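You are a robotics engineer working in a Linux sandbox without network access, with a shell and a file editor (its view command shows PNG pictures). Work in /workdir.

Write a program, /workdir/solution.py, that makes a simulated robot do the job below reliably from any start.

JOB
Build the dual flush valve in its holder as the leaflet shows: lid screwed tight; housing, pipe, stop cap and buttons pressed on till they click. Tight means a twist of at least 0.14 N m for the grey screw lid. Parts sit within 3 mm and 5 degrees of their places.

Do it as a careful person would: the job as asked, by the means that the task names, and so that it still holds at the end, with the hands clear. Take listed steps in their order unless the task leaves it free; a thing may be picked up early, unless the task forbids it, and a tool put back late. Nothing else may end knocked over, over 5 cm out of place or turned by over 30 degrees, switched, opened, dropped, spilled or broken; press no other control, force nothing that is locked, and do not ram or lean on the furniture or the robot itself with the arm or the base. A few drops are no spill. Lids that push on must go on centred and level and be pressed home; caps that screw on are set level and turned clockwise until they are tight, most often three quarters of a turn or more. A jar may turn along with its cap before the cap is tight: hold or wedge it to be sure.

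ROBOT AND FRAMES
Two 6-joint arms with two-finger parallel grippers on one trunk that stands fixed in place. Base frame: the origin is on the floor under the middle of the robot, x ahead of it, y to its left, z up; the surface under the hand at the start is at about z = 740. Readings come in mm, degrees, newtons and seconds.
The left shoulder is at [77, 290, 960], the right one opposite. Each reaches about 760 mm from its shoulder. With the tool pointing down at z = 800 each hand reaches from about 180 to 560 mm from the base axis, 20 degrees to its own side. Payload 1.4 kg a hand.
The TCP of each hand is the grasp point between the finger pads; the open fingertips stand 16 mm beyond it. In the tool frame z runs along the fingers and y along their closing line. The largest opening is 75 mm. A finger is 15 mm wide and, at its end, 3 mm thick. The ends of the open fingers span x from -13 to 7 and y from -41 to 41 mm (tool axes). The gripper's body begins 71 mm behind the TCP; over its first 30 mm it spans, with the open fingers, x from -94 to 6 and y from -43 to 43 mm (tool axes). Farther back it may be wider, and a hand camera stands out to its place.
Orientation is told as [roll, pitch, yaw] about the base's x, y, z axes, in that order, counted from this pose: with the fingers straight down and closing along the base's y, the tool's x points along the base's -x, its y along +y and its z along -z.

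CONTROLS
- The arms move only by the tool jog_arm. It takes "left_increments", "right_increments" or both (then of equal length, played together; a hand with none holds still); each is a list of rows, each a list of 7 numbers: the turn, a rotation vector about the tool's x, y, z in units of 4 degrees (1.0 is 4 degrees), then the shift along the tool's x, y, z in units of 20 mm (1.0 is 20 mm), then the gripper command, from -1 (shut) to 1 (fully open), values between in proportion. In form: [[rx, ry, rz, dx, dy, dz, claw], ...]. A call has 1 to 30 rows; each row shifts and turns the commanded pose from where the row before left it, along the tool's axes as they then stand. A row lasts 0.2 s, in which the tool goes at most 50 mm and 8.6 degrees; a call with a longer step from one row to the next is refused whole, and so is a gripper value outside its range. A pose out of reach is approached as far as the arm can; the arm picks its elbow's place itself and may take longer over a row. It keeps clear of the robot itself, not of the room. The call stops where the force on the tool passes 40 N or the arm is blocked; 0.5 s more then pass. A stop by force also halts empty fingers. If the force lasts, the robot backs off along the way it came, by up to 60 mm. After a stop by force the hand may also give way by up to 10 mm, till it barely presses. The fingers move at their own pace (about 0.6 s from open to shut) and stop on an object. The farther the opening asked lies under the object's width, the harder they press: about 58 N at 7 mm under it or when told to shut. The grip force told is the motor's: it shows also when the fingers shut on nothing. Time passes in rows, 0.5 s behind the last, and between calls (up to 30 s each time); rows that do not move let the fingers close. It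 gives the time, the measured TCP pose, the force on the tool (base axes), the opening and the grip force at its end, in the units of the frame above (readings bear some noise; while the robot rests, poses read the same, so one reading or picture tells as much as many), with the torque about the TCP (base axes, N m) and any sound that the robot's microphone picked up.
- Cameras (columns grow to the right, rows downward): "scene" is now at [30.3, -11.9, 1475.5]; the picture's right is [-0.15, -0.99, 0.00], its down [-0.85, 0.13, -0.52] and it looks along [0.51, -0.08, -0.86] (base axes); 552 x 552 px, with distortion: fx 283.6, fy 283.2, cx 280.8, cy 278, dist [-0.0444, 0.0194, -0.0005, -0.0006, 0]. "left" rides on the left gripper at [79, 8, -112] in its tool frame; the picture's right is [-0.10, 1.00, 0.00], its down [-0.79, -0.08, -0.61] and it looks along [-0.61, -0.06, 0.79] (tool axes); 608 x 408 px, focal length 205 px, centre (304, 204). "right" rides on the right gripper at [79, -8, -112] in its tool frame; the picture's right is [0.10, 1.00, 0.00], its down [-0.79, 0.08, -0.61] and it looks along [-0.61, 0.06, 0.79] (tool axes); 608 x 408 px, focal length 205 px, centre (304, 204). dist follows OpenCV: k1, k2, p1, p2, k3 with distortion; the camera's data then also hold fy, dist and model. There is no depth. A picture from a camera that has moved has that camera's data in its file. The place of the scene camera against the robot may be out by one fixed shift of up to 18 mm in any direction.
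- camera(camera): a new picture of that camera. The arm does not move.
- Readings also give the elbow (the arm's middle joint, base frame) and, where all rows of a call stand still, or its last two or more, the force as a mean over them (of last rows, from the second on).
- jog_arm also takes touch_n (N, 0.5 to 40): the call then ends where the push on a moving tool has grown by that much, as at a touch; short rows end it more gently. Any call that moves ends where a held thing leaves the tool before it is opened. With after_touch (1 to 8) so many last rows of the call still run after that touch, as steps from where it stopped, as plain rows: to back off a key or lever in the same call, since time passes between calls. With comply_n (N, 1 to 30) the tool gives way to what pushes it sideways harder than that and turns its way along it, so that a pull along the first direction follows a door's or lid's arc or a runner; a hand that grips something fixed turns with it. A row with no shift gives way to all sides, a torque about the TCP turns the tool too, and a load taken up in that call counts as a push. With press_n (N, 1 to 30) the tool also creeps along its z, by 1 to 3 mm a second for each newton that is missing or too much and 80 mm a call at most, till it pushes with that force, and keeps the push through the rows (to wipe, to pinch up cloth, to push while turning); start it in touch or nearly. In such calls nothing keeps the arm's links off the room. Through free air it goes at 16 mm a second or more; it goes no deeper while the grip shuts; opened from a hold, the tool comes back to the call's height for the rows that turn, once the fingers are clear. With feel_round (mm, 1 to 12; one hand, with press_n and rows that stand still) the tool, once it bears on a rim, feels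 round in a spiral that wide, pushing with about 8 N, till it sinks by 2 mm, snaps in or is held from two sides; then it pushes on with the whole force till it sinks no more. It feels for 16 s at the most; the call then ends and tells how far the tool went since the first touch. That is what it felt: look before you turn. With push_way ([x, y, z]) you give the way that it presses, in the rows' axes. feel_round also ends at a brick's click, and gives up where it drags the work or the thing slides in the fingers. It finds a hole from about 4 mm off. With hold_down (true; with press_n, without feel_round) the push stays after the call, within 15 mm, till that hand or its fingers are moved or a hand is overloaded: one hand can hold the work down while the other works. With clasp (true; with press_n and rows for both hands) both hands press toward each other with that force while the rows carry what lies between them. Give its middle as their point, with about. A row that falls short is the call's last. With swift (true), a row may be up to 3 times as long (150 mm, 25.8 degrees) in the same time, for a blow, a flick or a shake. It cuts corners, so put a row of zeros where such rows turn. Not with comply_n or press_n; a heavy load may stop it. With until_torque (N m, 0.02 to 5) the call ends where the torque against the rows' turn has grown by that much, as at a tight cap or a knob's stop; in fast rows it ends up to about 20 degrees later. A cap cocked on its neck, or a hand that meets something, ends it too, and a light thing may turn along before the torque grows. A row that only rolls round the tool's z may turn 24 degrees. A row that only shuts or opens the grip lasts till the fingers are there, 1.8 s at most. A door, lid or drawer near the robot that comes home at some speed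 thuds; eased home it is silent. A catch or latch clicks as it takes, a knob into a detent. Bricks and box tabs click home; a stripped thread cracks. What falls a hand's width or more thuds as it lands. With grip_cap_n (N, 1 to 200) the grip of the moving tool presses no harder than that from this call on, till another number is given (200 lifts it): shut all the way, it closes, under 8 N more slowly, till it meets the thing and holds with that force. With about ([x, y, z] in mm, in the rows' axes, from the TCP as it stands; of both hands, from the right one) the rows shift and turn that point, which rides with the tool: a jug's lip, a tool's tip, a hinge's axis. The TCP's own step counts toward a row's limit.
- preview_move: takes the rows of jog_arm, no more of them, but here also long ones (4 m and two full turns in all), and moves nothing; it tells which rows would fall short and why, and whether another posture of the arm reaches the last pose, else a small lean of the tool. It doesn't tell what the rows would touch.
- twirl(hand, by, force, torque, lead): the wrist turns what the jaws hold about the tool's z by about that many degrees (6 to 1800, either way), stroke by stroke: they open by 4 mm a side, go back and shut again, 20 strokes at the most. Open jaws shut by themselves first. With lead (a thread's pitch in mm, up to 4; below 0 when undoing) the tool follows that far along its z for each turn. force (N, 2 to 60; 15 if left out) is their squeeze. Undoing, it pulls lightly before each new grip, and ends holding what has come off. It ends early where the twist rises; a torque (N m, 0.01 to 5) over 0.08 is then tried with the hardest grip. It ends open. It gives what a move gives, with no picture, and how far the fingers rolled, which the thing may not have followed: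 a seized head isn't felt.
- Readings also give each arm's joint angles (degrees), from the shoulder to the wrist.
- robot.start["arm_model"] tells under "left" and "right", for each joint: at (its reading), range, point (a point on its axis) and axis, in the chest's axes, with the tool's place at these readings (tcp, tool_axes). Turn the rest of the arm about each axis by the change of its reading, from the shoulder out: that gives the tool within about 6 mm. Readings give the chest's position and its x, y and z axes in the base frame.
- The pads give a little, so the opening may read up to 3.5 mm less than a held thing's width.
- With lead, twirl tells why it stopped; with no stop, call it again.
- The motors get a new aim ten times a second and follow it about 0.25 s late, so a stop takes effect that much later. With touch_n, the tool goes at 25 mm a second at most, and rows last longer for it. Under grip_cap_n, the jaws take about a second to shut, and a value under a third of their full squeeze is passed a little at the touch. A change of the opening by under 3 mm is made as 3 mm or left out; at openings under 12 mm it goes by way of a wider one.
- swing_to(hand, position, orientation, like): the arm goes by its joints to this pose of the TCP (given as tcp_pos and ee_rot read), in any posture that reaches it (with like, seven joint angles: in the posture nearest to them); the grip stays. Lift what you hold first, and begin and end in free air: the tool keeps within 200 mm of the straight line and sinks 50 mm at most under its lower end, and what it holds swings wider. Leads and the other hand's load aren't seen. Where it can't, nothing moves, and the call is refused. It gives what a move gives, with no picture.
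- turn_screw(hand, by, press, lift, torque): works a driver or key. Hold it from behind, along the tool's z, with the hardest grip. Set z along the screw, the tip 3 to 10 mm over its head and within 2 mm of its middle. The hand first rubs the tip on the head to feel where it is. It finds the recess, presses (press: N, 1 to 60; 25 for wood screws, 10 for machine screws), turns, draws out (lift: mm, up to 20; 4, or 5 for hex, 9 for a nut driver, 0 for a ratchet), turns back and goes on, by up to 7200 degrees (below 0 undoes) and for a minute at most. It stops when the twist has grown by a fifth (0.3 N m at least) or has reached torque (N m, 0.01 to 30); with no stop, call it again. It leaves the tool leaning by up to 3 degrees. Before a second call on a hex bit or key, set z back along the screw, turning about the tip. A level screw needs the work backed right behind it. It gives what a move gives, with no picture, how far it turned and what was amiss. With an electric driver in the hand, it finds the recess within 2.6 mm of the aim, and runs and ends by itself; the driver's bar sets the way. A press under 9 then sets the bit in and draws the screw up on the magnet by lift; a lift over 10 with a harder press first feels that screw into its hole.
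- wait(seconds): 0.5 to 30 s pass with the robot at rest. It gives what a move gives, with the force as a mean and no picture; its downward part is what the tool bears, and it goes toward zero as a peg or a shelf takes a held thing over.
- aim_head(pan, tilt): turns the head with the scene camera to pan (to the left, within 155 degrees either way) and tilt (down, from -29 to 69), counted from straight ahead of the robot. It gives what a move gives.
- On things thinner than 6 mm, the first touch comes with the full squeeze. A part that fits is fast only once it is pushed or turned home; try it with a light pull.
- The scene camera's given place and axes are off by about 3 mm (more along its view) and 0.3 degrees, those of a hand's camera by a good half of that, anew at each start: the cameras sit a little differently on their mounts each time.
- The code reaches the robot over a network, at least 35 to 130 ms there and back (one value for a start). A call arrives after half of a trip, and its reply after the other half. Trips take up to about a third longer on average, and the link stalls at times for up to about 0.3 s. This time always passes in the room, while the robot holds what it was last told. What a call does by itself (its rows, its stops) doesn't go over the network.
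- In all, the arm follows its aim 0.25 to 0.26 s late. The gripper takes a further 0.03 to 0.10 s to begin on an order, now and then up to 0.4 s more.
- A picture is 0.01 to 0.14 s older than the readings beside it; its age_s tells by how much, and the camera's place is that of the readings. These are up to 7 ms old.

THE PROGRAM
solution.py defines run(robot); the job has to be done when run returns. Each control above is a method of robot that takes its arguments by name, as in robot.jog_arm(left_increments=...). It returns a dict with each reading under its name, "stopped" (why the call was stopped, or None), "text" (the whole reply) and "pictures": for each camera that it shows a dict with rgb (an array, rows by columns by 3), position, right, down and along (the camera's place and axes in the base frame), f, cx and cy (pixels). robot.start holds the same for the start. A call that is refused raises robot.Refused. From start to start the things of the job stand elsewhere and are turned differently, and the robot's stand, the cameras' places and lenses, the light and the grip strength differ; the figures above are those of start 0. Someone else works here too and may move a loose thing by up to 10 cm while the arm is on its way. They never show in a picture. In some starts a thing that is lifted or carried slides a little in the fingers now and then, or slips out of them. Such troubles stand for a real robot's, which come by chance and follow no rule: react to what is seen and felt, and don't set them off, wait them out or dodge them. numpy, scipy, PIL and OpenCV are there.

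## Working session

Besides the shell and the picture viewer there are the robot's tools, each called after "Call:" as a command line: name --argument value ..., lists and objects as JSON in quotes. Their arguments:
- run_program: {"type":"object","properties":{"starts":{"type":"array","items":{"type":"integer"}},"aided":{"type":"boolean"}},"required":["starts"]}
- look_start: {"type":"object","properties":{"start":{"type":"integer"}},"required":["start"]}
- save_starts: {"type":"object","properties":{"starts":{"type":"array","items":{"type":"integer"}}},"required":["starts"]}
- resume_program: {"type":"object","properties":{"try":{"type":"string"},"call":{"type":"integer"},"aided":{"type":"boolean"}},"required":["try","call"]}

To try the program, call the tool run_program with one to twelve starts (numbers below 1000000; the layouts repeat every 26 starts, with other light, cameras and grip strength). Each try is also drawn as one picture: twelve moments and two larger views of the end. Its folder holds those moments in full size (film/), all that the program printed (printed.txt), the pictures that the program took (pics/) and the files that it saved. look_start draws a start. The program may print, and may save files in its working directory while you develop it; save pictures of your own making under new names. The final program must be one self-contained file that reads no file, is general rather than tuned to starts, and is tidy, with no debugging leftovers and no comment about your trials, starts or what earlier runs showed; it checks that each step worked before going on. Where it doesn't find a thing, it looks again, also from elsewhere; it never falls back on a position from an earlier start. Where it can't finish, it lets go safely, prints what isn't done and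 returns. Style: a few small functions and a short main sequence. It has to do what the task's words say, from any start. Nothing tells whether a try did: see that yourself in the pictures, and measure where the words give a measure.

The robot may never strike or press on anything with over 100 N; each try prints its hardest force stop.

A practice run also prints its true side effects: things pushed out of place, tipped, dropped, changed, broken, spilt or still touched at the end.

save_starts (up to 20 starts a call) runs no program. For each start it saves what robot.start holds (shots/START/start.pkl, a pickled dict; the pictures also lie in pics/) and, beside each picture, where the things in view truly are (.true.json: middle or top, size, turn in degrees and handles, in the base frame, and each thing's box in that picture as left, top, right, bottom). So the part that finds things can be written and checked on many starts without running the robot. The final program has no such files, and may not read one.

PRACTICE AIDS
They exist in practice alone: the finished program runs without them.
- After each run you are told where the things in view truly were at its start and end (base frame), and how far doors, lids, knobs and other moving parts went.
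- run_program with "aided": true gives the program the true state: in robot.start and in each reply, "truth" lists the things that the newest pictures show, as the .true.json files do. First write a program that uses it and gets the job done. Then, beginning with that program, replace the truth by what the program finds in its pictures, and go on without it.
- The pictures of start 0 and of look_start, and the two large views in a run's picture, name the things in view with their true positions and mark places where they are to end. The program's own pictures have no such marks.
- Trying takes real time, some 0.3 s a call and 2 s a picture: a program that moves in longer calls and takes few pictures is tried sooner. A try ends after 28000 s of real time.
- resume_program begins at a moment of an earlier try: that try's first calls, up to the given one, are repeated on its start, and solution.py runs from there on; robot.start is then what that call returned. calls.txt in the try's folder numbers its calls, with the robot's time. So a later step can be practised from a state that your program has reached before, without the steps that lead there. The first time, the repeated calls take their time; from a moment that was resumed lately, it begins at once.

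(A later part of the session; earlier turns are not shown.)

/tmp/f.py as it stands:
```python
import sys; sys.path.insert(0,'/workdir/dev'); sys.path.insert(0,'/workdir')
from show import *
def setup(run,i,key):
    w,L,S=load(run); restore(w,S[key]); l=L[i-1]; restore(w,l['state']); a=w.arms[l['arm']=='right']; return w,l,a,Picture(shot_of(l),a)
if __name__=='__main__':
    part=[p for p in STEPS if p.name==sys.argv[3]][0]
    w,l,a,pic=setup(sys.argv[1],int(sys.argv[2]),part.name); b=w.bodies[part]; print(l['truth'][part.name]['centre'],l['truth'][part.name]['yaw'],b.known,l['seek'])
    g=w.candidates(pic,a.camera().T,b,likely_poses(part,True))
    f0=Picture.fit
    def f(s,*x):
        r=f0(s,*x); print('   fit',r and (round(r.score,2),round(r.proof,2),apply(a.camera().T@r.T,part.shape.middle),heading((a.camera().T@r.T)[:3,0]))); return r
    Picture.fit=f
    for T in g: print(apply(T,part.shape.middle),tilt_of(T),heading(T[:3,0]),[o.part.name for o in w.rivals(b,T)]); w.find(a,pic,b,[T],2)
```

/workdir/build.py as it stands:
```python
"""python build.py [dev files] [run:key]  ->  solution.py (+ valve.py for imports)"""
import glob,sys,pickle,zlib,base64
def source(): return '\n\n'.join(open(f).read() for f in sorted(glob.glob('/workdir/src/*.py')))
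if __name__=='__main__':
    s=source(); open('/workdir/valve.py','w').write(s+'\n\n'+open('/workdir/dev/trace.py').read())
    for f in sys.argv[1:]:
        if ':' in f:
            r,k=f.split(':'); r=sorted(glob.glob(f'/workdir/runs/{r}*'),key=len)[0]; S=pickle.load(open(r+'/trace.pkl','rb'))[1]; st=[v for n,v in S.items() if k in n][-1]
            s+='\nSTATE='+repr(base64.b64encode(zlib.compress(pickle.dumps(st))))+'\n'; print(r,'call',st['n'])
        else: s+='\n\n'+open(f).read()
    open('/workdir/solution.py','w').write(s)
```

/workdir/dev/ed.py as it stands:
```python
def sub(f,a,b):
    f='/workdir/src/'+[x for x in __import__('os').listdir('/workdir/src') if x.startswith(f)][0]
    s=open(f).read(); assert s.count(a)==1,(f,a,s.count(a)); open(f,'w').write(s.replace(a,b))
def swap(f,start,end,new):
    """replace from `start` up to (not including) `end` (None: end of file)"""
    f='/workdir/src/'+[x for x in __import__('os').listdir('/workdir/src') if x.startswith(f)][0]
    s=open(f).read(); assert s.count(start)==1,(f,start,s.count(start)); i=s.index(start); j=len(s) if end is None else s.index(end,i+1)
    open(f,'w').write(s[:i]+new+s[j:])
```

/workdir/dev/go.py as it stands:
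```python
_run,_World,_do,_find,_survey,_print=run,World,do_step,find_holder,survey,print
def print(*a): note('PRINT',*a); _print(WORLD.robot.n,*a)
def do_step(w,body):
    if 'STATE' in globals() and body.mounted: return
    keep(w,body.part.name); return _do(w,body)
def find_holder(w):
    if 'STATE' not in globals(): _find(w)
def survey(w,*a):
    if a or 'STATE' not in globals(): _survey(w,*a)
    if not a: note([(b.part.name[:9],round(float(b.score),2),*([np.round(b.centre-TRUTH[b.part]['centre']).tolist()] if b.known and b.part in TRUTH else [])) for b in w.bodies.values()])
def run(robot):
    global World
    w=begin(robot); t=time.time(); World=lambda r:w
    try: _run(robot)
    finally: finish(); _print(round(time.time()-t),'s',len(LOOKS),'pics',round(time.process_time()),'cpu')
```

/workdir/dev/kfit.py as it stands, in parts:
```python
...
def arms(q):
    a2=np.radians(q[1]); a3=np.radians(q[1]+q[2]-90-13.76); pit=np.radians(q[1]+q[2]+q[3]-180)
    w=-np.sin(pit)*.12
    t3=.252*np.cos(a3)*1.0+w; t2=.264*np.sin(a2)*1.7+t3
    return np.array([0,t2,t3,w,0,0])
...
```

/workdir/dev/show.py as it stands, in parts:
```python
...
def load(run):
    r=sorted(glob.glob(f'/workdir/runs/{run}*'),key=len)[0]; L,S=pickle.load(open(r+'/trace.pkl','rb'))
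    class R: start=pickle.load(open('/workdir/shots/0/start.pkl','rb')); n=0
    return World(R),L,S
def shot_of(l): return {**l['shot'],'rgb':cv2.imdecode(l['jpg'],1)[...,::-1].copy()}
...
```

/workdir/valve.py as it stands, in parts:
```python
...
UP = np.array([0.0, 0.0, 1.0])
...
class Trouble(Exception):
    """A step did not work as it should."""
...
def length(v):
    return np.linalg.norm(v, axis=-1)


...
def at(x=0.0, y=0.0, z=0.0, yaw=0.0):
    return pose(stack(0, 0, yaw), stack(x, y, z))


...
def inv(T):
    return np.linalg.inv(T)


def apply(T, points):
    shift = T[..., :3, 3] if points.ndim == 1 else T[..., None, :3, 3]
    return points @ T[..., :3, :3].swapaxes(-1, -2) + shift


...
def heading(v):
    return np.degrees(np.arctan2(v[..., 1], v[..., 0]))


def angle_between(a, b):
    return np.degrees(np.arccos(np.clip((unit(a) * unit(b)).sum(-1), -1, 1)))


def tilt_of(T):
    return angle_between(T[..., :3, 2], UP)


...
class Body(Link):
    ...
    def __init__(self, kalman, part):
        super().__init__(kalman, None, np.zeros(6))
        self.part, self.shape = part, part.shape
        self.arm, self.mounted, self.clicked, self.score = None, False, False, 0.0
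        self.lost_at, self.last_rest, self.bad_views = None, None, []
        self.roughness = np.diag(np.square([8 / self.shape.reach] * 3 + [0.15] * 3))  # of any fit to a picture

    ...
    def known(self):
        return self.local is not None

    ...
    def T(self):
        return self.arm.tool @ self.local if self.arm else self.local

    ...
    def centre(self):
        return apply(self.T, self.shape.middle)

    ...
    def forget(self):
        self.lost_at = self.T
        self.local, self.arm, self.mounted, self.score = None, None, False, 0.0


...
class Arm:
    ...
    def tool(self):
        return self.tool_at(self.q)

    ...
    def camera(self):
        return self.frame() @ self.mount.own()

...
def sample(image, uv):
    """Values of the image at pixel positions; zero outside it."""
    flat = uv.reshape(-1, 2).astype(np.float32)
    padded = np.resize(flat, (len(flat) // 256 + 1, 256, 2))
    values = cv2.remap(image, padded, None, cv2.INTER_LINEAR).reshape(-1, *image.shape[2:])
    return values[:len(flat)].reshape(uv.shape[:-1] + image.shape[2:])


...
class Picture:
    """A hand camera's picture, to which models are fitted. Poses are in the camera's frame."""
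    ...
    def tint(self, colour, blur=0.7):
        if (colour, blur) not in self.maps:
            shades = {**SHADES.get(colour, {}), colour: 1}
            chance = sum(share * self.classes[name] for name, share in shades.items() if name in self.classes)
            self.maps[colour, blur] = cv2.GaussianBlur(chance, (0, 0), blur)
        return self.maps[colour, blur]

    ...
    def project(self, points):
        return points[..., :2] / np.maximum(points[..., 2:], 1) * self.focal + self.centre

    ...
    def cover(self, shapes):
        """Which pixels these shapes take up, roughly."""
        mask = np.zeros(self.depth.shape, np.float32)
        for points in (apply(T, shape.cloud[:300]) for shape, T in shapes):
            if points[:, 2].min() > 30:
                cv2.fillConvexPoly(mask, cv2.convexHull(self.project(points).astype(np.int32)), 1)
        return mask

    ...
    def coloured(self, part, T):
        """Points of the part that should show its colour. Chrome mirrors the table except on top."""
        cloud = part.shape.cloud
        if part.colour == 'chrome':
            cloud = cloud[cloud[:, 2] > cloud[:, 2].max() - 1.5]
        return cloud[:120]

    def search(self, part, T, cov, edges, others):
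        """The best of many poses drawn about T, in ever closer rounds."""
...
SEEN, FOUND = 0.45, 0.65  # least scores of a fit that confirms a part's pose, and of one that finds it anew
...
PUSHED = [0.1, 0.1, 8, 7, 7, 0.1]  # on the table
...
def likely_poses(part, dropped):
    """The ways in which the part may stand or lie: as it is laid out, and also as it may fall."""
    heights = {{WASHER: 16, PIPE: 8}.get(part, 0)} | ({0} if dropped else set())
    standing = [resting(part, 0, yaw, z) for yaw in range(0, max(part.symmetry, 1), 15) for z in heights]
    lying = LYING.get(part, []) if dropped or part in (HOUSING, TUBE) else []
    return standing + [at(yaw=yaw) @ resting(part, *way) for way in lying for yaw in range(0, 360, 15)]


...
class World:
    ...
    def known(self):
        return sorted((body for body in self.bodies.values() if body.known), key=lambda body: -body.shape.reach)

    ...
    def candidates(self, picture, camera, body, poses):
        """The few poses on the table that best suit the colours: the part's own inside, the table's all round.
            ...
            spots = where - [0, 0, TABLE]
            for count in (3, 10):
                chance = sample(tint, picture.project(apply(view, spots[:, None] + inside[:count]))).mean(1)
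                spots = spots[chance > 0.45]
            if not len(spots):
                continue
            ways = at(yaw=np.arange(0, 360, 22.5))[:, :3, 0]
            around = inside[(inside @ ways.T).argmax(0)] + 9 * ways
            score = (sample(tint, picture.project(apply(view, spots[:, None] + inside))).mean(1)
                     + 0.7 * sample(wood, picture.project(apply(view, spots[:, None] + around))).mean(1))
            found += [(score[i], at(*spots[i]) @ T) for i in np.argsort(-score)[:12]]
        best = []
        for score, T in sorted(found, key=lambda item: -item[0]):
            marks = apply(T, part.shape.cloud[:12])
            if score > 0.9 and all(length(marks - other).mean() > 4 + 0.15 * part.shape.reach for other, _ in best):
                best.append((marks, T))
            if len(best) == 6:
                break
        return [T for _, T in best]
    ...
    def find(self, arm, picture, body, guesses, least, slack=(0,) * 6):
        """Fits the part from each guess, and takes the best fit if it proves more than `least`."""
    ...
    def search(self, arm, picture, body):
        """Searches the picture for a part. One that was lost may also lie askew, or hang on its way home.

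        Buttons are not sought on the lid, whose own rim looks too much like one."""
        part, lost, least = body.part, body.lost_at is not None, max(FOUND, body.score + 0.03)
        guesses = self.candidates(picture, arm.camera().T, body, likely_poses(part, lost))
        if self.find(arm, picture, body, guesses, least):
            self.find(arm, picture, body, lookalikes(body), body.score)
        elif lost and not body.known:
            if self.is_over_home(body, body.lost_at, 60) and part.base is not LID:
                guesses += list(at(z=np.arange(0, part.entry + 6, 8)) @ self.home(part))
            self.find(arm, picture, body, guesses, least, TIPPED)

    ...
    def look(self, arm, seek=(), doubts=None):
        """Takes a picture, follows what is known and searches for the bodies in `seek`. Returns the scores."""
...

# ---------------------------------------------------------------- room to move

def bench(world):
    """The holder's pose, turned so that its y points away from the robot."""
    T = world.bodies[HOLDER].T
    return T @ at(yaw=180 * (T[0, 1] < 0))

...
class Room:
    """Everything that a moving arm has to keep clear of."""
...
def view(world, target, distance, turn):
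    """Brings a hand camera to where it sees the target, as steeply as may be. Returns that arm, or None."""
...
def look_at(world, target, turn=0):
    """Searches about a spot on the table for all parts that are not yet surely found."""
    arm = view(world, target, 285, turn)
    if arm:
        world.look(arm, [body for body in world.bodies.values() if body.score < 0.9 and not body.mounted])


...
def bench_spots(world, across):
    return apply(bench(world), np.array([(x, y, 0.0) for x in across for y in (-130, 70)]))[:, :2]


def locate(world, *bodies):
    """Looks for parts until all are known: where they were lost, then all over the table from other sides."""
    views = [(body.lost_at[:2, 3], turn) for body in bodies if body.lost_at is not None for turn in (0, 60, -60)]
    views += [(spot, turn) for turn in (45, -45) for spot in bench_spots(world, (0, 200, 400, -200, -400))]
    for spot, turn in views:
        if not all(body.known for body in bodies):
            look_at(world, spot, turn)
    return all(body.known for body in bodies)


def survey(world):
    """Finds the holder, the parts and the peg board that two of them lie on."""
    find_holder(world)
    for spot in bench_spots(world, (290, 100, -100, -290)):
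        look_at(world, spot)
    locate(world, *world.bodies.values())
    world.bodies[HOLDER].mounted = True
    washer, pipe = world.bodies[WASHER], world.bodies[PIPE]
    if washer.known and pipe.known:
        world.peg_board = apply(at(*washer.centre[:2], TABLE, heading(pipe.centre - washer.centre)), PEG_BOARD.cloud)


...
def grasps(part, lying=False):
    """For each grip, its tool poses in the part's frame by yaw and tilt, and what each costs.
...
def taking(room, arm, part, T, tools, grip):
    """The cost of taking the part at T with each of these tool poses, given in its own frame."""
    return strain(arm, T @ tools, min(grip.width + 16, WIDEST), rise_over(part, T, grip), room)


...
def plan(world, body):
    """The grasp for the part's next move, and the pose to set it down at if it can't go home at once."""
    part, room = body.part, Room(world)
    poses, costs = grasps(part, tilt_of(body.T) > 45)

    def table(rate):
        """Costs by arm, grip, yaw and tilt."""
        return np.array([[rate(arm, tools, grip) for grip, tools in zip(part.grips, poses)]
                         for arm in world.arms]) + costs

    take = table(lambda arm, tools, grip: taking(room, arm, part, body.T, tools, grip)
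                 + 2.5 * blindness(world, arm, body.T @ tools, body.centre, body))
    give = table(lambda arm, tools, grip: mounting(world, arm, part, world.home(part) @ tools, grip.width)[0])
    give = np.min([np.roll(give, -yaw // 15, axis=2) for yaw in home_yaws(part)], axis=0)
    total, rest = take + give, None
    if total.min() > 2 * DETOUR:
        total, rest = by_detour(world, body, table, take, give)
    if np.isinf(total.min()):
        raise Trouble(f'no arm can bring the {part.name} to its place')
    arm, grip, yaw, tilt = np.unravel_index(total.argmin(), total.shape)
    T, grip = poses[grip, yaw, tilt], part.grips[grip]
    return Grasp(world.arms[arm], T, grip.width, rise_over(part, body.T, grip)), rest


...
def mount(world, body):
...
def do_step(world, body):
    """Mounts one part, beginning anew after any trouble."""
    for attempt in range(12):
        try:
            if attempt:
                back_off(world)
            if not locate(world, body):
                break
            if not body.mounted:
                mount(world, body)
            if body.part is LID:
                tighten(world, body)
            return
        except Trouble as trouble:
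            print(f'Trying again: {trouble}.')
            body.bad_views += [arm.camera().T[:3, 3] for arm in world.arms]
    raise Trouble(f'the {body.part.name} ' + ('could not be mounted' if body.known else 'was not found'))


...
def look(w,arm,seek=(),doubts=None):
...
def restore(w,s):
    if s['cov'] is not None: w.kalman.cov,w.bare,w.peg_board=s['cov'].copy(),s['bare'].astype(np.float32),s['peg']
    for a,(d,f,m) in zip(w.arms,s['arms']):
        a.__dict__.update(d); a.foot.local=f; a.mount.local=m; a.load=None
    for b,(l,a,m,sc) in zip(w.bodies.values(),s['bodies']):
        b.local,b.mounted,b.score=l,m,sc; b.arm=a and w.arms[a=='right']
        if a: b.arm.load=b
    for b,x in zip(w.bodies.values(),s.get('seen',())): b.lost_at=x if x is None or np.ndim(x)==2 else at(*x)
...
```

```bash
cd /workdir && cat src/e_arm.py; cat dev/drop.py dev/dropjob.py
```

```text
# ---------------------------------------------------------------- moving an arm

ROW_UNITS = np.array([4, 4, 4, 20, 20, 20])
FRICTION = np.array([0.3, 1.35, 0.6, 0.55, 0.55, 0.55])  # degrees by which a moving joint trails its command
LEANS = stack(*np.meshgrid(*[np.linspace(-2.4, 2.4, 5)] * 3)).reshape(-1, 3)


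def camera_pose(shot):
    axes = np.column_stack([shot['right'], shot['down'], shot['along']])
    return pose(Rotation.from_matrix(axes).as_rotvec(degrees=True), shot['position'])


def joint_line(a, b, step):
    """Joint angles from a to b, with the tool going about `step` mm from one to the next."""
    tools = forward(np.linspace(a, b, 9))
    moves = twist(inv(tools[:-1]) @ tools[1:])
    count = int(8 * np.maximum(length(moves[:, 3:]), 5.5 * length(moves[:, :3])).max() / step) + 1
    return np.linspace(a, b, count + 1)[1:]


class Arm:
    """One arm: its calibration, and moves that make up for the friction in its soft joints."""

    PLAY = 0.12  # how far a joint's true angle strays from the calibrated one

    def __init__(self, robot, kalman, name):
        self.robot, self.kalman, self.name = robot, kalman, name
        self.side = 1 if name == 'left' else -1
        self.nominal = at(60, 300 * self.side, 960)
        self.heard = ''  # the replies, with their sounds, since the fingers last took hold of something
        self.read(robot.start)
        self.aim, self.command, self.seen_at = self.q, forward(self.q), self.q
        self.opening, self.load, self.load_gap = WIDEST, None, 0
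        self.way, self.sag = np.zeros(6), np.array([0, -0.2, -0.15, 0, 0, 0])
        self.foot = Link(kalman, self.nominal, [0.5] * 3 + [8] * 3)
        mount = inv(self.foot.local @ forward(self.q)) @ camera_pose(robot.start['pictures'][name])
        self.mount = Link(kalman, mount, [0.2, 0.2, 0.2, 1, 1, 2])
        self.errors = np.zeros((5, 6))
        kalman.join(self, np.r_[[1, 1, 1, 3, 2, 2], np.repeat([1, 0.7, 0.15, self.PLAY], 6)])

    def read(self, reply):
        """Takes the joint angles, refined by the finer reading of the tool's position."""
        a = reply[self.name + '_joint angles']
        q = np.array([-self.side * a[0], a[1], a[3], a[4], self.side * (a[5] - 90), self.side * a[6]])
        miss = apply(inv(self.nominal @ forward(q)), np.array(reply[self.name + '_tcp_pos']))
        self.q = q + np.linalg.pinv(jacobian(q)[3:], 0.05) @ miss
        self.gap, self.torque = reply[self.name + '_finger_gap'], reply[self.name + '_torque'][2]
        self.heard += reply['text']

    def causes(self, q):
        """What each joint's error is proportional to: offset, gravity, gearing, backlash and chance."""
        upper, lower, hand = (np.radians(np.cumsum(q[..., 1:4], -1) - [0, 104, 180])[..., i] for i in range(3))
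        wrist = -0.12 * np.sin(hand)
        elbow = wrist + 0.25 * np.cos(lower)
        gravity = stack(0, elbow + 0.45 * np.sin(upper), elbow, wrist, 0, 0)
        return stack(1, gravity, np.radians(q - [0, 40, 70, 60, 0, 0]), self.way, 1)

    def error(self, q):
        return (self.causes(q) * self.errors.T).sum(-1)

    def nudge(self, step):
        self.errors = self.errors + step.reshape(5, 6)

    def tool_at(self, q):
        return self.foot.local @ forward(q + self.error(q))

    def joints_for(self, T):
        """What the joints read when the tool truly is at T."""
        q = inverse(inv(self.foot.local) @ T)
        return q - self.error(q - self.errors[0])

    @property
    def tool(self):
        return self.tool_at(self.q)

    @property
    def pads(self):
        """A frame between the finger pads, with y along their closing line and x level."""
        T = self.tool @ pose(shift=PAD)
        return T @ pitched(np.degrees(np.arctan2(T[2, 0], T[2, 2])))

    def frame(self):
        q = self.q + self.error(self.q)
        J = np.zeros((6, len(self.kalman.cov)))
        J[:, self.slots] = np.hstack([jacobian(q) * cause for cause in self.causes(self.q).T])
        return self.foot.own() @ Frame(forward(q), J)

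    def camera(self):
        return self.frame() @ self.mount.own()

    def refresh(self):
        """The chance errors are drawn anew as far as the arm has moved."""
        keep = np.exp(-np.abs(self.q - self.seen_at).max() / 3 - 0.05)
        slots = slice(self.slots.stop - 6, self.slots.stop)
        self.kalman.redefine(slots, keep * np.eye(len(self.kalman.cov))[slots],
                             (1 - keep ** 2) * self.PLAY ** 2 * np.eye(6))
        self.errors[-1] *= keep
        self.seen_at = self.q

    def row(self, aim):
        """The next row, which takes the commanded pose to these joint angles."""
        step = (twist(inv(self.command) @ forward(aim)) / ROW_UNITS).round(2)
        self.aim, self.command = aim, nudged(self.command, step * ROW_UNITS)
        return [*step.tolist(), 2 * self.opening / WIDEST - 1]

    def send(self, aims, rest=0, **options):
        """Plays commanded joint angles, one for each row. Returns whether a row was out of reach."""
        aims = np.clip(aims, LOWEST - [0, 1, 4, 0.5, 0.5, 0.5], HIGHEST + 0.5)
        rows = [self.row(q) for aim in [*aims] + [aims[-1]] * rest for q in joint_line(self.aim, aim, 44)]
        short = False
        for first in range(0, len(rows), 30):
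            reply = self.robot.jog_arm(**{self.name + '_increments': rows[first:first + 30]}, **options)
            self.read(reply)
            short |= 'out of reach' in reply['text']
            if self.load and self.load.part.clicks and ('snap' in self.heard or 'click' in self.heard):
                self.load.clicked = True
            if reply['stopped']:
                self.resume()
                raise Trouble(reply['stopped'])
        if short:
            self.resume()
        return short

    def resume(self):
        """Where the commanded pose is unknown, as after a stop, sets it to where the tool is."""
        self.aim, self.command = self.q, forward(self.q)
        T = self.nominal @ self.command
        angles = Rotation.from_matrix((T @ pitched(180))[:3, :3]).as_euler('xyz', degrees=True)
        with suppress(self.robot.Refused):
            self.read(self.robot.swing_to(hand=self.name, position=T[:3, 3].tolist(), orientation=angles.tolist()))

    def follow(self, path, rest=1, push=0, **options):
        """Takes the joints through the path, each led by its friction; `push` adds to the commanded angles."""
        last, aims = self.q, []
        for q in path:
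            moves = np.abs(q - last) > 0.4 * FRICTION.clip(0, 0.6)
            self.way, last = np.where(moves, np.sign(q - last), self.way), np.where(moves, q, last)
            aims.append(q + self.sag + FRICTION * self.way)
        self.send(np.array(aims) + push, rest, **options)

    def slide(self, T, step=8, **options):
        """Goes straight to T."""
        self.follow(self.joints_for(between(self.tool, T, step)), **options)

    def land(self, T, tip, height=16):
        """Backs off and comes straight down to T with the point `tip`, leaning so that no joint stands still."""
        q = self.joints_for(T)
        over = self.joints_for(lifted(T, height) @ pose(shift=tip) @ pose(LEANS) @ pose(shift=-tip))
        merit = (np.abs(over - q) / [1, 1.5, 1.5, 1.5, 1.5, 1.5]).clip(0, 1) + 0.2 * (np.sign(q - over) == self.way)
        over = over[np.argmax(merit.sum(1) - 0.15 * length(LEANS) + leeway(over).clip(None, 0))]
        back = np.linspace(self.q, over, 3) + 0.7 * FRICTION * np.sign(over - self.q)
        self.way = np.sign(q - over)
        short = self.send(np.vstack([back, np.linspace(over, q, 6) + FRICTION * self.way]) + self.sag, rest=1)
        if short and not self.is_at(T, tip, (8, 8)):
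            raise Trouble('the arm cannot get there')

    def is_at(self, T, tip, within, way=UP):
        """Whether `tip` is that near to its place at T: beside the line along `way`, and in height."""
        miss = apply(self.tool, tip) - apply(T, tip)
        return length(miss - miss[2] * way) < within[0] and abs(miss[2]) < within[1]

    def settle(self, T, tip, within=(1.5, 1.5), way=UP):
        """Lands at T, again and again with a corrected aim, until `tip` is near enough."""
        for turn in range(9):
            self.land(T, tip)
            gain = np.clip(length(apply(self.tool, tip) - apply(T, tip)) / 3, 0.3, 0.8)
            self.sag = (self.sag + gain * (self.joints_for(T) - self.q)).clip(-3, 3)
            if self.is_at(T, tip, np.multiply(within, 1 + turn / 8), way):
                break

    def rates(self, tip):
        """How the point `tip` moves for a degree of each joint."""
        return self.tool[:3, :3] @ (adjoint(pose(shift=tip)) @ jacobian(self.q))[3:]

    def dip(self, tip, depth):
        """Lowers the tool by the shoulder alone. Friction holds the other joints exactly where they are."""
        aim = self.aim - 0.7 * FRICTION * self.way
        aim[1] = self.aim[1] + FRICTION[1] * (1 - self.way[1]) - depth / self.rates(tip)[2, 1]
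        self.way[1] = 1
        self.send(np.linspace(self.aim, aim, 3)[1:], rest=1)

    def thrust(self, force, tip):
        """What has to be added to the commanded angles for the point `tip` to push with this force."""
        return force @ self.rates(tip) / RAD / STIFFNESS

    def fingers(self, opening, squeeze=30):
        self.opening = min(opening, WIDEST)
        self.send([self.aim], rest=1, grip_cap_n=squeeze)
# lets a held part fall during a carry, as a slip-out would
RNG=None; FUSE=[99]
_row=Arm.row
def _r(arm,aim):
    FUSE[0]-=1
    if FUSE[0]==0: arm.opening=min(75,arm.gap+9)
    return _row(arm,aim)
Arm.row=_r; FUSE[0]=-1
def let_fall(w,body,goal):
    global RNG
    RNG=RNG or np.random.default_rng(int(abs(w.robot.start['left_tcp_pos'][0]*1000+w.robot.start['right_tcp_pos'][2]*10)))
    arm=body.arm
    for o in w.arms:
        if o is not arm: park(w,o)
    path=route(w,arm,goal); k=min(int(RNG.integers(2,11)),max(1,len(path)-2)); FUSE[0]=k
    T=arm.tool_at(path[k-1])@body.local
    try: arm.follow(path[:k+2],rest=0)
    except Trouble: pass
    FUSE[0]=-1; arm.fingers(min(75,arm.load_gap+9)); arm.resume(); arm.fingers(0); TRUTH.pop(body.part,None)
    w.robot.camera(camera='scene'); t=TRUTH.get(body.part)
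    note('DROP',body.part.name,'row',k,'from',apply(T,body.shape.middle),'low',apply(T,body.shape.cloud)[:,2].min()-TABLE,'tilt',tilt_of(T),'->',*((t['centre'],t['tilt'],t['yaw']) if t else ('unseen',)))
_carry=carry; FALL=None
def carry(w,body,T):
    global FALL
    if FALL is None:
        r=np.random.default_rng(int(abs(w.robot.start['left_tcp_pos'][1]*1000+w.robot.start['right_tcp_pos'][0]*10)))
        FALL=[SEAT]*(r.random()<.55)+[p for p in (WASHER,TUBE,BLUE,RING,HOUSING,GREEN,PIPE) if r.random()<.33]; note('FALL',[p.name for p in FALL])
    if body.part in FALL:
        FALL.remove(body.part); a=body.arm; goal=a.joints_for(T@inv(body.local))
        if body.part is SEAT:
            ways=[a.joints_for(at(z=25)@at(*body.centre)@pose(45*unit(np.array(v,float)))@at(*-body.centre)@a.tool) for v in ((1,0,0),(-1,0,0),(0,1,0),(0,-1,0),(1,1,0),(1,-1,0),(-1,1,0),(-1,-1,0))]
            room=Room(w); goal=max(ways,key=lambda q:min(leeway(q),room.clearance(a,q[None])[0])); a.follow(joint_line(a.q,goal,20))
        let_fall(w,body,goal); raise Trouble('dropped')
    return _carry(w,body,T)
```

```bash
cd /workdir && cat > /tmp/ph.py <<'E'
import sys,glob; sys.path.insert(0,'/workdir/dev'); sys.path.insert(0,'/workdir')
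from show import *
for r in sorted(glob.glob('/workdir/runs/03[4-6]_*')+glob.glob('/workdir/runs/029_*')):
    try: w,L,S=load(r.split('/')[-1])
    except Exception as e: continue
    prev=None
    for i,l in enumerate(L):
        restore(w,l['state']); now={b.part.name:(b.known,b.score) for b in w.bodies.values()}
        if prev and l['seek']:
            for b in w.known():
                n=b.part.name
                if b.lost_at is not None and now[n]!=prev[n] and n in l['truth']:
                    a=w.arms[l['arm']=='right']; eye=(a.tool@a.mount.local)[:3,3]
                    e=length(b.centre-l['truth'][n]['centre'])
                    print(r[-11:],i+1,n,'score %.2f'%b.score,'dist %.0f'%length(eye-b.centre),'steep %.0f'%angle_between(eye-b.centre,UP),'moved %.0f'%length((b.centre-b.lost_at[:3,3])[:2]),'err %.0f'%e,'PHANTOM'*int(e>30))
        prev=now
E
python build.py >/dev/null; python /tmp/ph.py
```

```text
029_start52 12 valve seat score 0.76 dist 288 steep 45 moved 88 err 5 
029_start56 59 ring weight score 0.96 dist 288 steep 16 moved 74 err 4 
029_start56 73 ring weight score 0.76 dist 241 steep 28 moved 1 err 8 
029_start56 80 ring weight score 0.71 dist 230 steep 27 moved 9 err 18 
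029_start56 84 ring weight score 0.83 dist 172 steep 23 moved 6 err 18 
029_start56 88 ring weight score 0.72 dist 248 steep 29 moved 10 err 6 
029_start56 102 housing score 0.80 dist 229 steep 5 moved 1 err 3 
029_start56 106 housing score 0.75 dist 231 steep 5 moved 1 err 3 
029_start56 110 housing score 0.77 dist 232 steep 6 moved 0 err 3 
029_start56 114 housing score 0.80 dist 231 steep 5 moved 0 err 3 
029_start56 118 housing score 0.77 dist 232 steep 6 moved 0 err 3 
029_start56 122 housing score 0.82 dist 230 steep 5 moved 1 err 3 
029_start56 126 housing score 0.82 dist 233 steep 5 moved 0 err 3 
029_start56 130 housing score 0.78 dist 230 steep 6 moved 0 err 3 
029_start56 134 housing score 0.79 dist 231 steep 5 moved 0 err 3 
029_start56 138 housing score 0.81 dist 232 steep 6 moved 0 err 3 
029_start56 142 housing score 0.77 dist 230 steep 5 moved 0 err 3 
029_start61 35 seal washer score 0.91 dist 247 steep 23 moved 2 err 5 
029_start65 31 seal washer score 0.94 dist 250 steep 28 moved 1 err 10 
029_start65 35 seal washer score 0.99 dist 248 steep 27 moved 1 err 10 
029_start66 6 small button score 0.71 dist 319 steep 38 moved 74 err 17 
029_start66 137 large button score 0.87 dist 279 steep 41 moved 7 err 16 
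029_start66 139 large button score 0.77 dist 269 steep 38 moved 44 err 20 
029_start68 39 seal washer score 0.90 dist 244 steep 23 moved 1 err 6 
029_start68 43 seal washer score 0.88 dist 249 steep 28 moved 0 err 6 
029_start68 47 seal washer score 0.89 dist 247 steep 28 moved 1 err 6 
029_start68 51 seal washer score 0.86 dist 247 steep 29 moved 2 err 7 
029_start68 95 housing score 0.78 dist 302 steep 32 moved 144 err 5 
029_start68 186 large button score 0.73 dist 203 steep 41 moved 10 err 250 PHANTOM
029_start68 190 large button score 0.68 dist 198 steep 42 moved 13 err 254 PHANTOM
029_start68 194 large button score 0.72 dist 199 steep 49 moved 12 err 249 PHANTOM
029_start68 204 large button score 0.77 dist 388 steep 53 moved 129 err 228 PHANTOM
034_start69 9 small button score 0.80 dist 289 steep 26 moved 309 err 7 
034_start69 85 green float score 0.88 dist 251 steep 11 moved 23 err 4 
034_start70 126 small button score 0.65 dist 309 steep 36 moved 77 err 9 
034_start71 7 small button score 0.73 dist 312 steep 30 moved 140 err 8 
034_start71 8 small button score 0.89 dist 312 steep 37 moved 141 err 7 
034_start73 66 housing score 0.67 dist 295 steep 30 moved 128 err 9 
034_start73 118 screw lid score 0.77 dist 280 steep 42 moved 3 err 10 
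034_start75 11 large button score 0.89 dist 287 steep 52 moved 12 err 8 
034_start75 15 small button score 0.76 dist 400 steep 51 moved 177 err 8 
034_start76 37 seal washer score 0.95 dist 246 steep 28 moved 2 err 10 
034_start82 18 valve seat score 0.80 dist 240 steep 19 moved 64 err 1 
034_start94 78 housing score 0.75 dist 255 steep 6 moved 139 err 6 
/035_start0 16 small button score 0.74 dist 281 steep 32 moved 79 err 5 
/035_start0 21 large button score 0.76 dist 347 steep 27 moved 68 err 5 
/035_start0 21 small button score 0.84 dist 479 steep 50 moved 85 err 5 
/035_start0 22 screw lid score 0.73 dist 359 steep 24 moved 133 err 5 
/035_start0 22 large button score 0.85 dist 378 steep 30 moved 68 err 6 
/035_start0 27 screw lid score 0.79 dist 347 steep 22 moved 134 err 4 
/035_start0 27 stop cap score 0.74 dist 343 steep 18 moved 110 err 5 
/035_start0 39 large button score 0.69 dist 328 steep 35 moved 173 err 9 
/035_start0 45 small button score 0.66 dist 365 steep 52 moved 130 err 182 PHANTOM
/035_start1 15 large button score 0.76 dist 475 steep 53 moved 213 err 20 
/035_start1 21 small button score 0.68 dist 307 steep 47 moved 159 err 15 
/035_start1 34 large button score 0.84 dist 478 steep 51 moved 212 err 19 
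/035_start1 34 small button score 0.73 dist 365 steep 34 moved 158 err 16 
/035_start1 40 screw lid score 0.67 dist 265 steep 7 moved 100 err 112 PHANTOM
/035_start1 42 screw lid score 0.87 dist 263 steep 11 moved 40 err 16 
/035_start2 15 large button score 0.86 dist 299 steep 26 moved 112 err 24 
/035_start2 27 screw lid score 0.79 dist 289 steep 54 moved 46 err 20 
/035_start2 32 screw lid score 0.86 dist 327 steep 33 moved 46 err 20 
/035_start2 39 valve seat score 0.79 dist 239 steep 19 moved 72 err 22 
/035_start2 47 large button score 0.69 dist 274 steep 11 moved 14 err 20 
/035_start2 48 screw lid score 0.82 dist 286 steep 23 moved 135 err 20 
/035_start3 23 large button score 0.67 dist 288 steep 34 moved 109 err 14 
/035_start3 37 screw lid score 0.76 dist 292 steep 15 moved 88 err 14 
/035_start4 36 stop cap score 0.90 dist 347 steep 25 moved 87 err 3 
/035_start4 41 valve seat score 0.75 dist 277 steep 38 moved 121 err 5 
/035_start4 46 stop cap score 0.69 dist 354 steep 27 moved 67 err 4 
/035_start4 52 large button score 0.67 dist 283 steep 32 moved 119 err 4 
/035_start4 52 small button score 0.76 dist 272 steep 27 moved 85 err 5 
/035_start4 52 stop cap score 0.75 dist 259 steep 19 moved 67 err 5 
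/035_start4 53 screw lid score 0.67 dist 382 steep 45 moved 88 err 3 
/035_start4 53 large button score 0.74 dist 279 steep 17 moved 117 err 5 
/035_start4 53 stop cap score 0.86 dist 295 steep 22 moved 67 err 4 
/035_start5 25 large button score 0.68 dist 360 steep 41 moved 165 err 4 
/035_start5 31 large button score 0.76 dist 275 steep 15 moved 165 err 5 
/035_start5 38 large button score 0.81 dist 272 steep 51 moved 165 err 6 
/035_start5 44 screw lid score 0.67 dist 411 steep 40 moved 11 err 6 
/035_start5 44 stop cap score 0.76 dist 340 steep 21 moved 87 err 2 
/035_start5 49 stop cap score 0.80 dist 377 steep 61 moved 89 err 4 
/035_start5 50 small button score 0.72 dist 377 steep 48 moved 103 err 10 
/035_start5 56 large button score 0.66 dist 322 steep 31 moved 173 err 4 
/035_start6 26 small button score 0.86 dist 280 steep 7 moved 33 err 18 
/035_start6 38 screw lid score 0.74 dist 335 steep 17 moved 109 err 20 
/035_start6 38 stop cap score 0.77 dist 358 steep 24 moved 86 err 14 
/035_start6 43 valve seat score 0.84 dist 278 steep 25 moved 40 err 16 
/035_start6 49 small button score 0.69 dist 280 steep 17 moved 66 err 15 
/035_start6 61 valve seat score 0.80 dist 266 steep 32 moved 129 err 15 
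/035_start7 31 screw lid score 0.74 dist 269 steep 12 moved 22 err 6 
/035_start7 44 screw lid score 0.82 dist 375 steep 28 moved 22 err 6 
/035_start7 50 screw lid score 0.74 dist 274 steep 13 moved 25 err 6 
/035_start8 8 small button score 0.81 dist 357 steep 46 moved 176 err 7 
/035_start8 9 small button score 0.85 dist 322 steep 34 moved 177 err 5 
/035_start8 18 small button score 0.96 dist 312 steep 30 moved 176 err 8 
/035_start8 24 small button score 0.74 dist 286 steep 18 moved 67 err 8 
/035_start8 29 screw lid score 0.76 dist 281 steep 52 moved 9 err 6 
/035_start8 29 large button score 0.71 dist 545 steep 71 moved 390 err 245 PHANTOM
/035_start8 34 stop cap score 0.75 dist 336 steep 31 moved 20 err 6 
/035_start8 46 small button score 0.66 dist 276 steep 46 moved 60 err 12 
/035_start8 51 screw lid score 0.69 dist 300 steep 54 moved 24 err 7 
/035_start9 9 small button score 0.77 dist 347 steep 38 moved 276 err 6 
/035_start9 22 large button score 0.87 dist 399 steep 47 moved 121 err 4 
/035_start9 23 small button score 0.76 dist 262 steep 3 moved 65 err 7 
/035_start9 28 screw lid score 0.85 dist 354 steep 33 moved 65 err 3 
/035_start9 33 stop cap score 0.89 dist 339 steep 15 moved 79 err 2 
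/035_start9 38 valve seat score 0.82 dist 268 steep 25 moved 95 err 5 
/035_start9 57 stop cap score 0.82 dist 364 steep 25 moved 116 err 2 
/035_start9 62 valve seat score 0.81 dist 277 steep 36 moved 82 err 5 
/035_start9 62 screw lid score 0.67 dist 428 steep 50 moved 148 err 16 
/035_start9 62 stop cap score 0.87 dist 323 steep 31 moved 116 err 3 
036_start10 46 seal washer score 0.90 dist 247 steep 34 moved 3 err 7 
036_start10 125 overflow pipe score 0.98 dist 300 steep 54 moved 82 err 8 
036_start11 5 small button score 0.67 dist 512 steep 58 moved 481 err 595 PHANTOM
036_start11 6 small button score 0.86 dist 530 steep 61 moved 250 err 9 
036_start11 8 small button score 0.89 dist 341 steep 45 moved 248 err 11 
036_start11 16 small button score 0.99 dist 350 steep 53 moved 248 err 10 
036_start11 19 valve seat score 0.80 dist 277 steep 41 moved 5 err 9 
036_start11 95 green float score 0.83 dist 348 steep 41 moved 237 err 13 
036_start12 38 lift tube score 0.79 dist 384 steep 45 moved 112 err 7 
036_start12 91 housing score 0.87 dist 366 steep 46 moved 226 err 5 
036_start12 110 green float score 0.71 dist 380 steep 42 moved 93 err 8 
036_start13 15 valve seat score 0.74 dist 249 steep 64 moved 15 err 9 
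036_start13 46 lift tube score 0.76 dist 282 steep 17 moved 66 err 2 
036_start13 74 ring weight score 0.75 dist 354 steep 37 moved 78 err 4 
036_start14 27 seal washer score 1.03 dist 376 steep 34 moved 85 err 6 
036_start14 61 ring weight score 0.69 dist 486 steep 66 moved 256 err 243 PHANTOM
036_start15 25 seal washer score 0.88 dist 325 steep 13 moved 70 err 18 
036_start15 28 seal washer score 0.93 dist 269 steep 6 moved 5 err 16 
036_start15 30 seal washer score 0.92 dist 270 steep 5 moved 0 err 16 
036_start15 32 seal washer score 0.91 dist 270 steep 5 moved 0 err 16 
036_start15 35 seal washer score 0.93 dist 270 steep 5 moved 5 err 16 
036_start15 37 seal washer score 0.90 dist 269 steep 5 moved 0 err 16 
036_start15 39 seal washer score 0.92 dist 270 steep 5 moved 0 err 16 
036_start15 43 seal washer score 0.91 dist 272 steep 5 moved 1 err 16 
036_start15 45 seal washer score 0.91 dist 269 steep 4 moved 0 err 16 
036_start15 47 seal washer score 0.91 dist 269 steep 4 moved 0 err 16 
036_start15 51 seal washer score 1.03 dist 284 steep 3 moved 8 err 12 
036_start16 59 ring weight score 1.00 dist 285 steep 8 moved 43 err 8 
036_start16 75 housing score 0.86 dist 313 steep 31 moved 37 err 11 
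036_start16 154 large button score 0.91 dist 489 steep 57 moved 367 err 427 PHANTOM
036_start17 11 small button score 0.67 dist 455 steep 59 moved 307 err 11 
036_start17 21 valve seat score 0.89 dist 286 steep 20 moved 112 err 6 
036_start18 15 valve seat score 0.86 dist 288 steep 17 moved 26 err 3 
036_start18 31 seal washer score 0.93 dist 260 steep 44 moved 20 err 3 
036_start19 7 small button score 0.84 dist 312 steep 30 moved 140 err 12 
036_start19 8 small button score 0.89 dist 303 steep 35 moved 141 err 12 
036_start19 13 valve seat score 0.82 dist 238 steep 17 moved 76 err 8 
036_start19 37 small button score 0.99 dist 279 steep 9 moved 142 err 10 
036_start21 25 valve seat score 0.76 dist 242 steep 38 moved 15 err 5 
036_start21 41 seal washer score 0.98 dist 267 steep 36 moved 1 err 11 
036_start21 46 seal washer score 1.02 dist 270 steep 34 moved 9 err 10 
036_start21 81 ring weight score 0.91 dist 310 steep 26 moved 57 err 8 
```

```bash
cd /workdir && cat > /tmp/ph2.py <<'E'
import sys,glob; sys.path.insert(0,'/workdir/dev'); sys.path.insert(0,'/workdir')
from show import *
from multiprocessing import Pool
def job(r):
    out=[]
    try: w,L,S=load(r.split('/')[-1])
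    except Exception as e: return out
    prev=None
    for i,l in enumerate(L):
        restore(w,l['state']); now={b.part.name:(b.known,b.score) for b in w.bodies.values()}
        if prev and l['seek']:
            pic=None
            for b in w.known():
                n=b.part.name
                if now[n]!=prev[n] and n in l['truth'] and b.part.colour in('chrome','grey','white'):
                    a=w.arms[l['arm']=='right']; cam=a.tool@a.mount.local; eye=cam[:3,3]; view=inv(cam)
                    pic=pic or Picture(shot_of(l),a)
                    sure = [o for o in w.known() if o is not b and (o.mounted or o.score > 0.75)]
                    taken = pic.cover((o.shape, view @ o.T) for o in sure)
                    wood = np.max([pic.tint('wood'), 0.5 * (pic.depth < 1e3), 0.7 * taken], axis=0).astype(np.float32)
                    inside=apply(b.T,pic.coloured(b.part,b.T)[:48]); ways = at(yaw=np.arange(0, 360, 22.5))[:, :3, 0]
                    around = inside[(inside @ ways.T).argmax(0)] + 9 * ways
                    s=sample(wood,pic.project(apply(view,around))).mean()
                    e=length(b.centre-l['truth'][n]['centre'])
                    out.append((r[-11:],i+1,n,b.score,length(eye-b.centre),angle_between(eye-b.centre,UP),s,e))
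        prev=now
    return out
R=sorted(glob.glob('/workdir/runs/03[4-6]_*')+glob.glob('/workdir/runs/029_*'))
with Pool(6) as p: O=sum(p.map(job,R),[])
for n in sorted({o[2] for o in O}):
    t=np.array([o[6] for o in O if o[2]==n and o[7]<=35]); print(n,len(t),np.percentile(t,[0,1,3,10,50]).round(2).tolist())
    for o in O:
        if o[2]==n and o[7]>35: print('    PH',o[0],o[1],'score %.2f dist %.0f steep %.0f wood %.2f'%o[3:7])
E
nproc; time python /tmp/ph2.py
```

```text
2
housing 80 [0.33, 0.35, 0.38, 0.52, 0.73]
large button 83 [0.41, 0.64, 0.76, 0.89, 1.0]
    PH 029_start68 186 score 0.73 dist 203 steep 41 wood 0.77
    PH 029_start68 190 score 0.68 dist 198 steep 42 wood 0.75
    PH 029_start68 194 score 0.72 dist 199 steep 49 wood 0.57
    PH 029_start68 204 score 0.77 dist 388 steep 53 wood 0.73
    PH /035_start8 29 score 0.71 dist 545 steep 71 wood 0.82
    PH 036_start16 154 score 0.91 dist 489 steep 57 wood 0.19
lift tube 75 [0.52, 0.57, 0.6, 0.69, 0.83]
    PH 034_start73 3 score 0.66 dist 384 steep 45 wood 0.67
ring weight 76 [0.72, 0.72, 0.76, 0.9, 1.0]
    PH 029_start61 4 score 0.66 dist 263 steep 14 wood 0.93
    PH /035_start9 4 score 0.70 dist 265 steep 15 wood 0.94
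    PH 036_start14 61 score 0.69 dist 486 steep 66 wood 0.12
screw lid 80 [0.37, 0.4, 0.47, 0.57, 0.81]
    PH /035_start1 40 score 0.67 dist 265 steep 7 wood 0.62
small button 82 [0.8, 0.83, 0.85, 0.91, 1.0]
    PH 034_start75 10 score 0.82 dist 408 steep 52 wood 0.86
    PH /035_start0 45 score 0.66 dist 365 steep 52 wood 0.60
    PH /035_start3 4 score 0.73 dist 511 steep 60 wood 0.43
    PH 036_start11 5 score 0.67 dist 512 steep 58 wood 0.02
    PH 036_start17 3 score 0.79 dist 520 steep 58 wood 0.89
    PH 036_start19 4 score 0.65 dist 417 steep 52 wood 0.46
valve seat 83 [0.38, 0.4, 0.45, 0.52, 0.72]
real	0m37.149s
user	1m6.149s
sys	0m5.785s
```

```bash
cd /workdir && cat > /tmp/pl.py <<'E'
import sys,glob; sys.path.insert(0,'/workdir/dev'); sys.path.insert(0,'/workdir')
from show import *
import valve
for run,name in (('036_start10','overflow pipe'),('036_start11','green float'),('036_start17','valve seat')):
    w,L,S=load(run); restore(w,S[name]); restore(w,L[-1]['state']); b=[b for b in w.bodies.values() if b.part.name==name][0]
    part=b.part; print(run,name,b.centre,tilt_of(b.T),heading(b.T[:3,2]),L[-1]['truth'][name]['centre'])
    poses,costs=grasps(part,True)
    for label,room in (('full',Room(w)),('noself',Room(w,b))):
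        take=np.array([[taking(room,a,part,b.T,t,g) for g,t in zip(part.grips,poses)] for a in w.arms])+costs
        print(label,np.isfinite(take).sum((1,2,3)),take.min())
    lc=valve.leaflet_cloud; valve.leaflet_cloud=lambda w:np.zeros((0,3))
    room=Room(w); take=np.array([[taking(room,a,part,b.T,t,g) for g,t in zip(part.grips,poses)] for a in w.arms])+costs
    print('noleaf',np.isfinite(take).sum((1,2,3)),take.min()); valve.leaflet_cloud=lc
    room=Room(w); room.points=np.zeros((1,3)); room.tree=cKDTree(room.points)
    take=np.array([[taking(room,a,part,b.T,t,g) for g,t in zip(part.grips,poses)] for a in w.arms])+costs
    print('empty',np.isfinite(take).sum((1,2,3)),take.min())
E
python /tmp/pl.py
```

```text
036_start10 overflow pipe [ 667.7 -105.5  750. ] 90.02403267781278 116.10689395970928 [661.0, -102.0, 751.0]
full [0 0] inf
noself [0 0] inf
noleaf [0 0] inf
empty [0 0] inf
036_start11 green float [ 700.4 -435.   753.6] 89.96443555663078 -61.56283434453048 [710.0, -427.0, 755.0]
full [0 0] inf
noself [0 0] inf
noleaf [0 0] inf
empty [0 0] inf
036_start17 valve seat [235.4 -59.1 753.6] 112.61749551414435 -126.78788494955214 [235.0, -53.0, 754.0]
full [0 2] 15.56725524199855
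noself [1 2] 9.885202037976269
noleaf [0 2] 15.56725524199855
empty [1 2] 9.885202037976269
```

```bash
cd /workdir && PYTHONPATH=dev python - <<'E'
from ed import *
sub('d',"self.lost_at, self.last_rest, self.bad_views = None, None, []","self.lost_at, self.losses, self.last_rest, self.bad_views = None, 0, None, []")
sub('d',"        self.lost_at = self.T\n","        self.lost_at, self.losses = self.T, self.losses + 1\n")
sub('g',"""            score = (sample(tint, picture.project(apply(view, spots[:, None] + inside))).mean(1)
                     + 0.7 * sample(wood, picture.project(apply(view, spots[:, None] + around))).mean(1))
""","""            clear = sample(wood, picture.project(apply(view, spots[:, None] + around))).mean(1)
            score = sample(tint, picture.project(apply(view, spots[:, None] + inside))).mean(1) + 0.7 * clear
            score[(part.colour == 'chrome') & (clear < 0.3)] = 0
""")
sub('g',"""        Buttons are not sought on the lid, whose own rim looks too much like one.\"\"\"
        part, lost, least = body.part, body.lost_at is not None, max(FOUND, body.score + 0.03)
        guesses = self.candidates(picture, arm.camera().T, body, likely_poses(part, lost))
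        if self.find(arm, picture, body, guesses, least):
""","""        After every second loss it is taken to lie askew. Buttons are not sought on the lid, whose rim looks alike.\"\"\"
        part, lost, least = body.part, body.losses > 0, max(FOUND, body.score + 0.03)
        guesses = self.candidates(picture, arm.camera().T, body, likely_poses(part, lost))
        if (not lost or body.losses % 2) and self.find(arm, picture, body, guesses, least):
""")
sub('i',"""    if np.isinf(total.min()):
        raise Trouble(f'no arm can bring""","""    if np.isinf(total.min()):
        body.forget()
        raise Trouble(f'no arm can bring""")
swap('h',"def locate(world, *bodies):","def survey(world):",'''def confirm(world, body):
    """From afar other things may look like a part, so it is looked at again from above."""
    arm = view(world, body.centre[:2], 260, 0)
    score = arm and world.look(arm, doubts={body: PUSHED})[body]
    if score is not None and score < SEEN:
        body.local, body.score = None, 0.0


def locate(world, *bodies):
    """Looks for parts until all are known: about where they were lost, then all over the table from other sides."""
    views = [(body.lost_at[:2, 3] + shift, turn) for body in bodies if body.losses for shift, turn in ROUND_ABOUT]
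    views += [(spot, turn) for turn in (45, -45) for spot in bench_spots(world, (0, 200, 400, -200, -400))]
    for spot, turn in views:
        sought = [body for body in bodies if not body.known]
        if sought:
            look_at(world, spot, turn)
        for body in sought:
            if body.known and length(body.centre[:2] - spot) > 150:
                confirm(world, body)
    return all(body.known for body in bodies)


''')
sub('h',"""# ---------------------------------------------------------------- room to move

""","""# ---------------------------------------------------------------- room to move

ROUND_ABOUT = [((0, 0), 0), ((-50, 60), 60), ((-50, -60), -60), ((70, 0), 0)]  # shifts and turns of views on a spot


""")
E
grep -n "lost_at" src/*.py dev/*.py | cut -c1-200; cat dev/ed.py; cat build.py
```

```text
src/d_filter.py:74:        self.lost_at, self.losses, self.last_rest, self.bad_views = None, 0, None, []
src/d_filter.py:117:        self.lost_at, self.losses = self.T, self.losses + 1
src/g_world.py:201:            if self.is_over_home(body, body.lost_at, 60) and part.base is not LID:
src/h_paths.py:27:        clouds += [apply(body.lost_at, body.shape.cloud) for body in world.bodies.values()
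src/h_paths.py:28:                   if not body.known and body.lost_at is not None]
src/h_paths.py:169:    views = [(body.lost_at[:2, 3] + shift, turn) for body in bodies if body.losses for shift, turn in ROUND_ABOUT]
dev/dropstat.py:21:                if not b.known: look_at(w,b.lost_at[:2,3],turn)
dev/trace.py:35:        bodies=[(b.local,b.arm and b.arm.name,b.mounted,b.score) for b in w.bodies.values()],seen=[b.lost_at for b in w.bodies.values()])
dev/trace.py:43:    for b,x in zip(w.bodies.values(),s.get('seen',())): b.lost_at=x if x is None or np.ndim(x)==2 else at(*x)
def sub(f,a,b):
    f='/workdir/src/'+[x for x in __import__('os').listdir('/workdir/src') if x.startswith(f)][0]
    s=open(f).read(); assert s.count(a)==1,(f,a,s.count(a)); open(f,'w').write(s.replace(a,b))
def swap(f,start,end,new):
    """replace from `start` up to (not including) `end` (None: end of file)"""
    f='/workdir/src/'+[x for x in __import__('os').listdir('/workdir/src') if x.startswith(f)][0]
    s=open(f).read(); assert s.count(start)==1,(f,start,s.count(start)); i=s.index(start); j=len(s) if end is None else s.index(end,i+1)
    open(f,'w').write(s[:i]+new+s[j:])
"""python build.py [dev files] [run:key]  ->  solution.py (+ valve.py for imports)"""
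import glob,sys,pickle,zlib,base64
def source(): return '\n\n'.join(open(f).read() for f in sorted(glob.glob('/workdir/src/*.py')))
if __name__=='__main__':
    s=source(); open('/workdir/valve.py','w').write(s+'\n\n'+open('/workdir/dev/trace.py').read())
    for f in sys.argv[1:]:
        if ':' in f:
            r,k=f.split(':'); r=sorted(glob.glob(f'/workdir/runs/{r}*'),key=len)[0]; S=pickle.load(open(r+'/trace.pkl','rb'))[1]; st=[v for n,v in S.items() if k in n][-1]
            s+='\nSTATE='+repr(base64.b64encode(zlib.compress(pickle.dumps(st))))+'\n'; print(r,'call',st['n'])
        else: s+='\n\n'+open(f).read()
    open('/workdir/solution.py','w').write(s)
```

```bash
cd /workdir && PYTHONPATH=dev python - <<'E'
from ed import *
sub('d',"self.lost_at, self.losses, self.last_rest, self.bad_views = None, 0, None, []","self.lost_at, self.last_rest, self.attempt, self.bad_views = None, None, 0, []")
sub('d',"        self.lost_at, self.losses = self.T, self.losses + 1\n","        self.lost_at = self.T\n")
sub('g',"""        After every second loss it is taken to lie askew. Buttons are not sought on the lid, whose rim looks alike.\"\"\"
        part, lost, least = body.part, body.losses > 0, max(FOUND, body.score + 0.03)
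""","""        Every third attempt takes it to lie askew. Buttons are not sought on the lid, whose rim looks like one.\"\"\"
        part, lost, least = body.part, body.lost_at is not None, max(FOUND, body.score + 0.03)
""")
sub('g',"if (not lost or body.losses % 2) and self.find(","if not (lost and body.attempt % 3 == 2) and self.find(")
sub('h',"""    views = [(body.lost_at[:2, 3] + shift, turn) for body in bodies if body.losses for shift, turn in ROUND_ABOUT]
""","""    lost = [body.lost_at[:2, 3] for body in bodies if body.lost_at is not None]
    views = [(spot + shift, turn) for spot in lost for shift, turn in ROUND_ABOUT]
""")
sub('k',"""    for attempt in range(12):
        try:
            if attempt:
""","""    for attempt in range(12):
        body.attempt = attempt
        try:
            if attempt:
""")
E
python build.py dev/trace.py dev/go.py; awk 'length>120' src/*.py; python - <<'E'
import sys; sys.path.insert(0,'/workdir/dev'); sys.path.insert(0,'/workdir'); sys.path.insert(0,'/tmp')
from f import *
for run,i,name in (('036_start16',154,'large button'),('036_start14',61,'ring weight'),('036_start15',28,'seal washer'),('036_start15',25,'seal washer')):
  for att in (1,2):
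    w,l,a,pic=setup(run,i,name); b=[b for b in w.bodies.values() if b.part.name==name][0]
    b.local=None; b.score=0; b.attempt=att
    w.search(a,pic,b); print(run,i,att,b.known and (b.centre,round(tilt_of(b.T)),round(b.score,2)),l['truth'][name]['centre'],l['truth'][name]['tilt'])
E
```

```text
036_start16 154 1 (array([731. , -36.9, 748.5]), 29, np.float64(0.91)) [303.0, -69.0, 748.0] 0
036_start16 154 2 (array([731. , -36.9, 748.5]), 29, np.float64(0.91)) [303.0, -69.0, 748.0] 0
036_start14 61 1 False [474.0, -196.0, 748.0] 169
036_start14 61 2 False [474.0, -196.0, 748.0] 169
036_start15 28 1 (array([ 375.9, -216.7,  757.7]), 0, np.float64(0.94)) [387.0, -222.0, 747.0] 14
036_start15 28 2 (array([ 376.6, -216.3,  750.7]), 7, np.float64(1.02)) [387.0, -222.0, 747.0] 14
036_start15 25 1 (array([ 374.8, -215.6,  757.8]), 0, np.float64(0.88)) [387.0, -222.0, 747.0] 14
036_start15 25 2 (array([ 377.5, -216.9,  742.7]), 8, np.float64(1.02)) [387.0, -222.0, 747.0] 14
```

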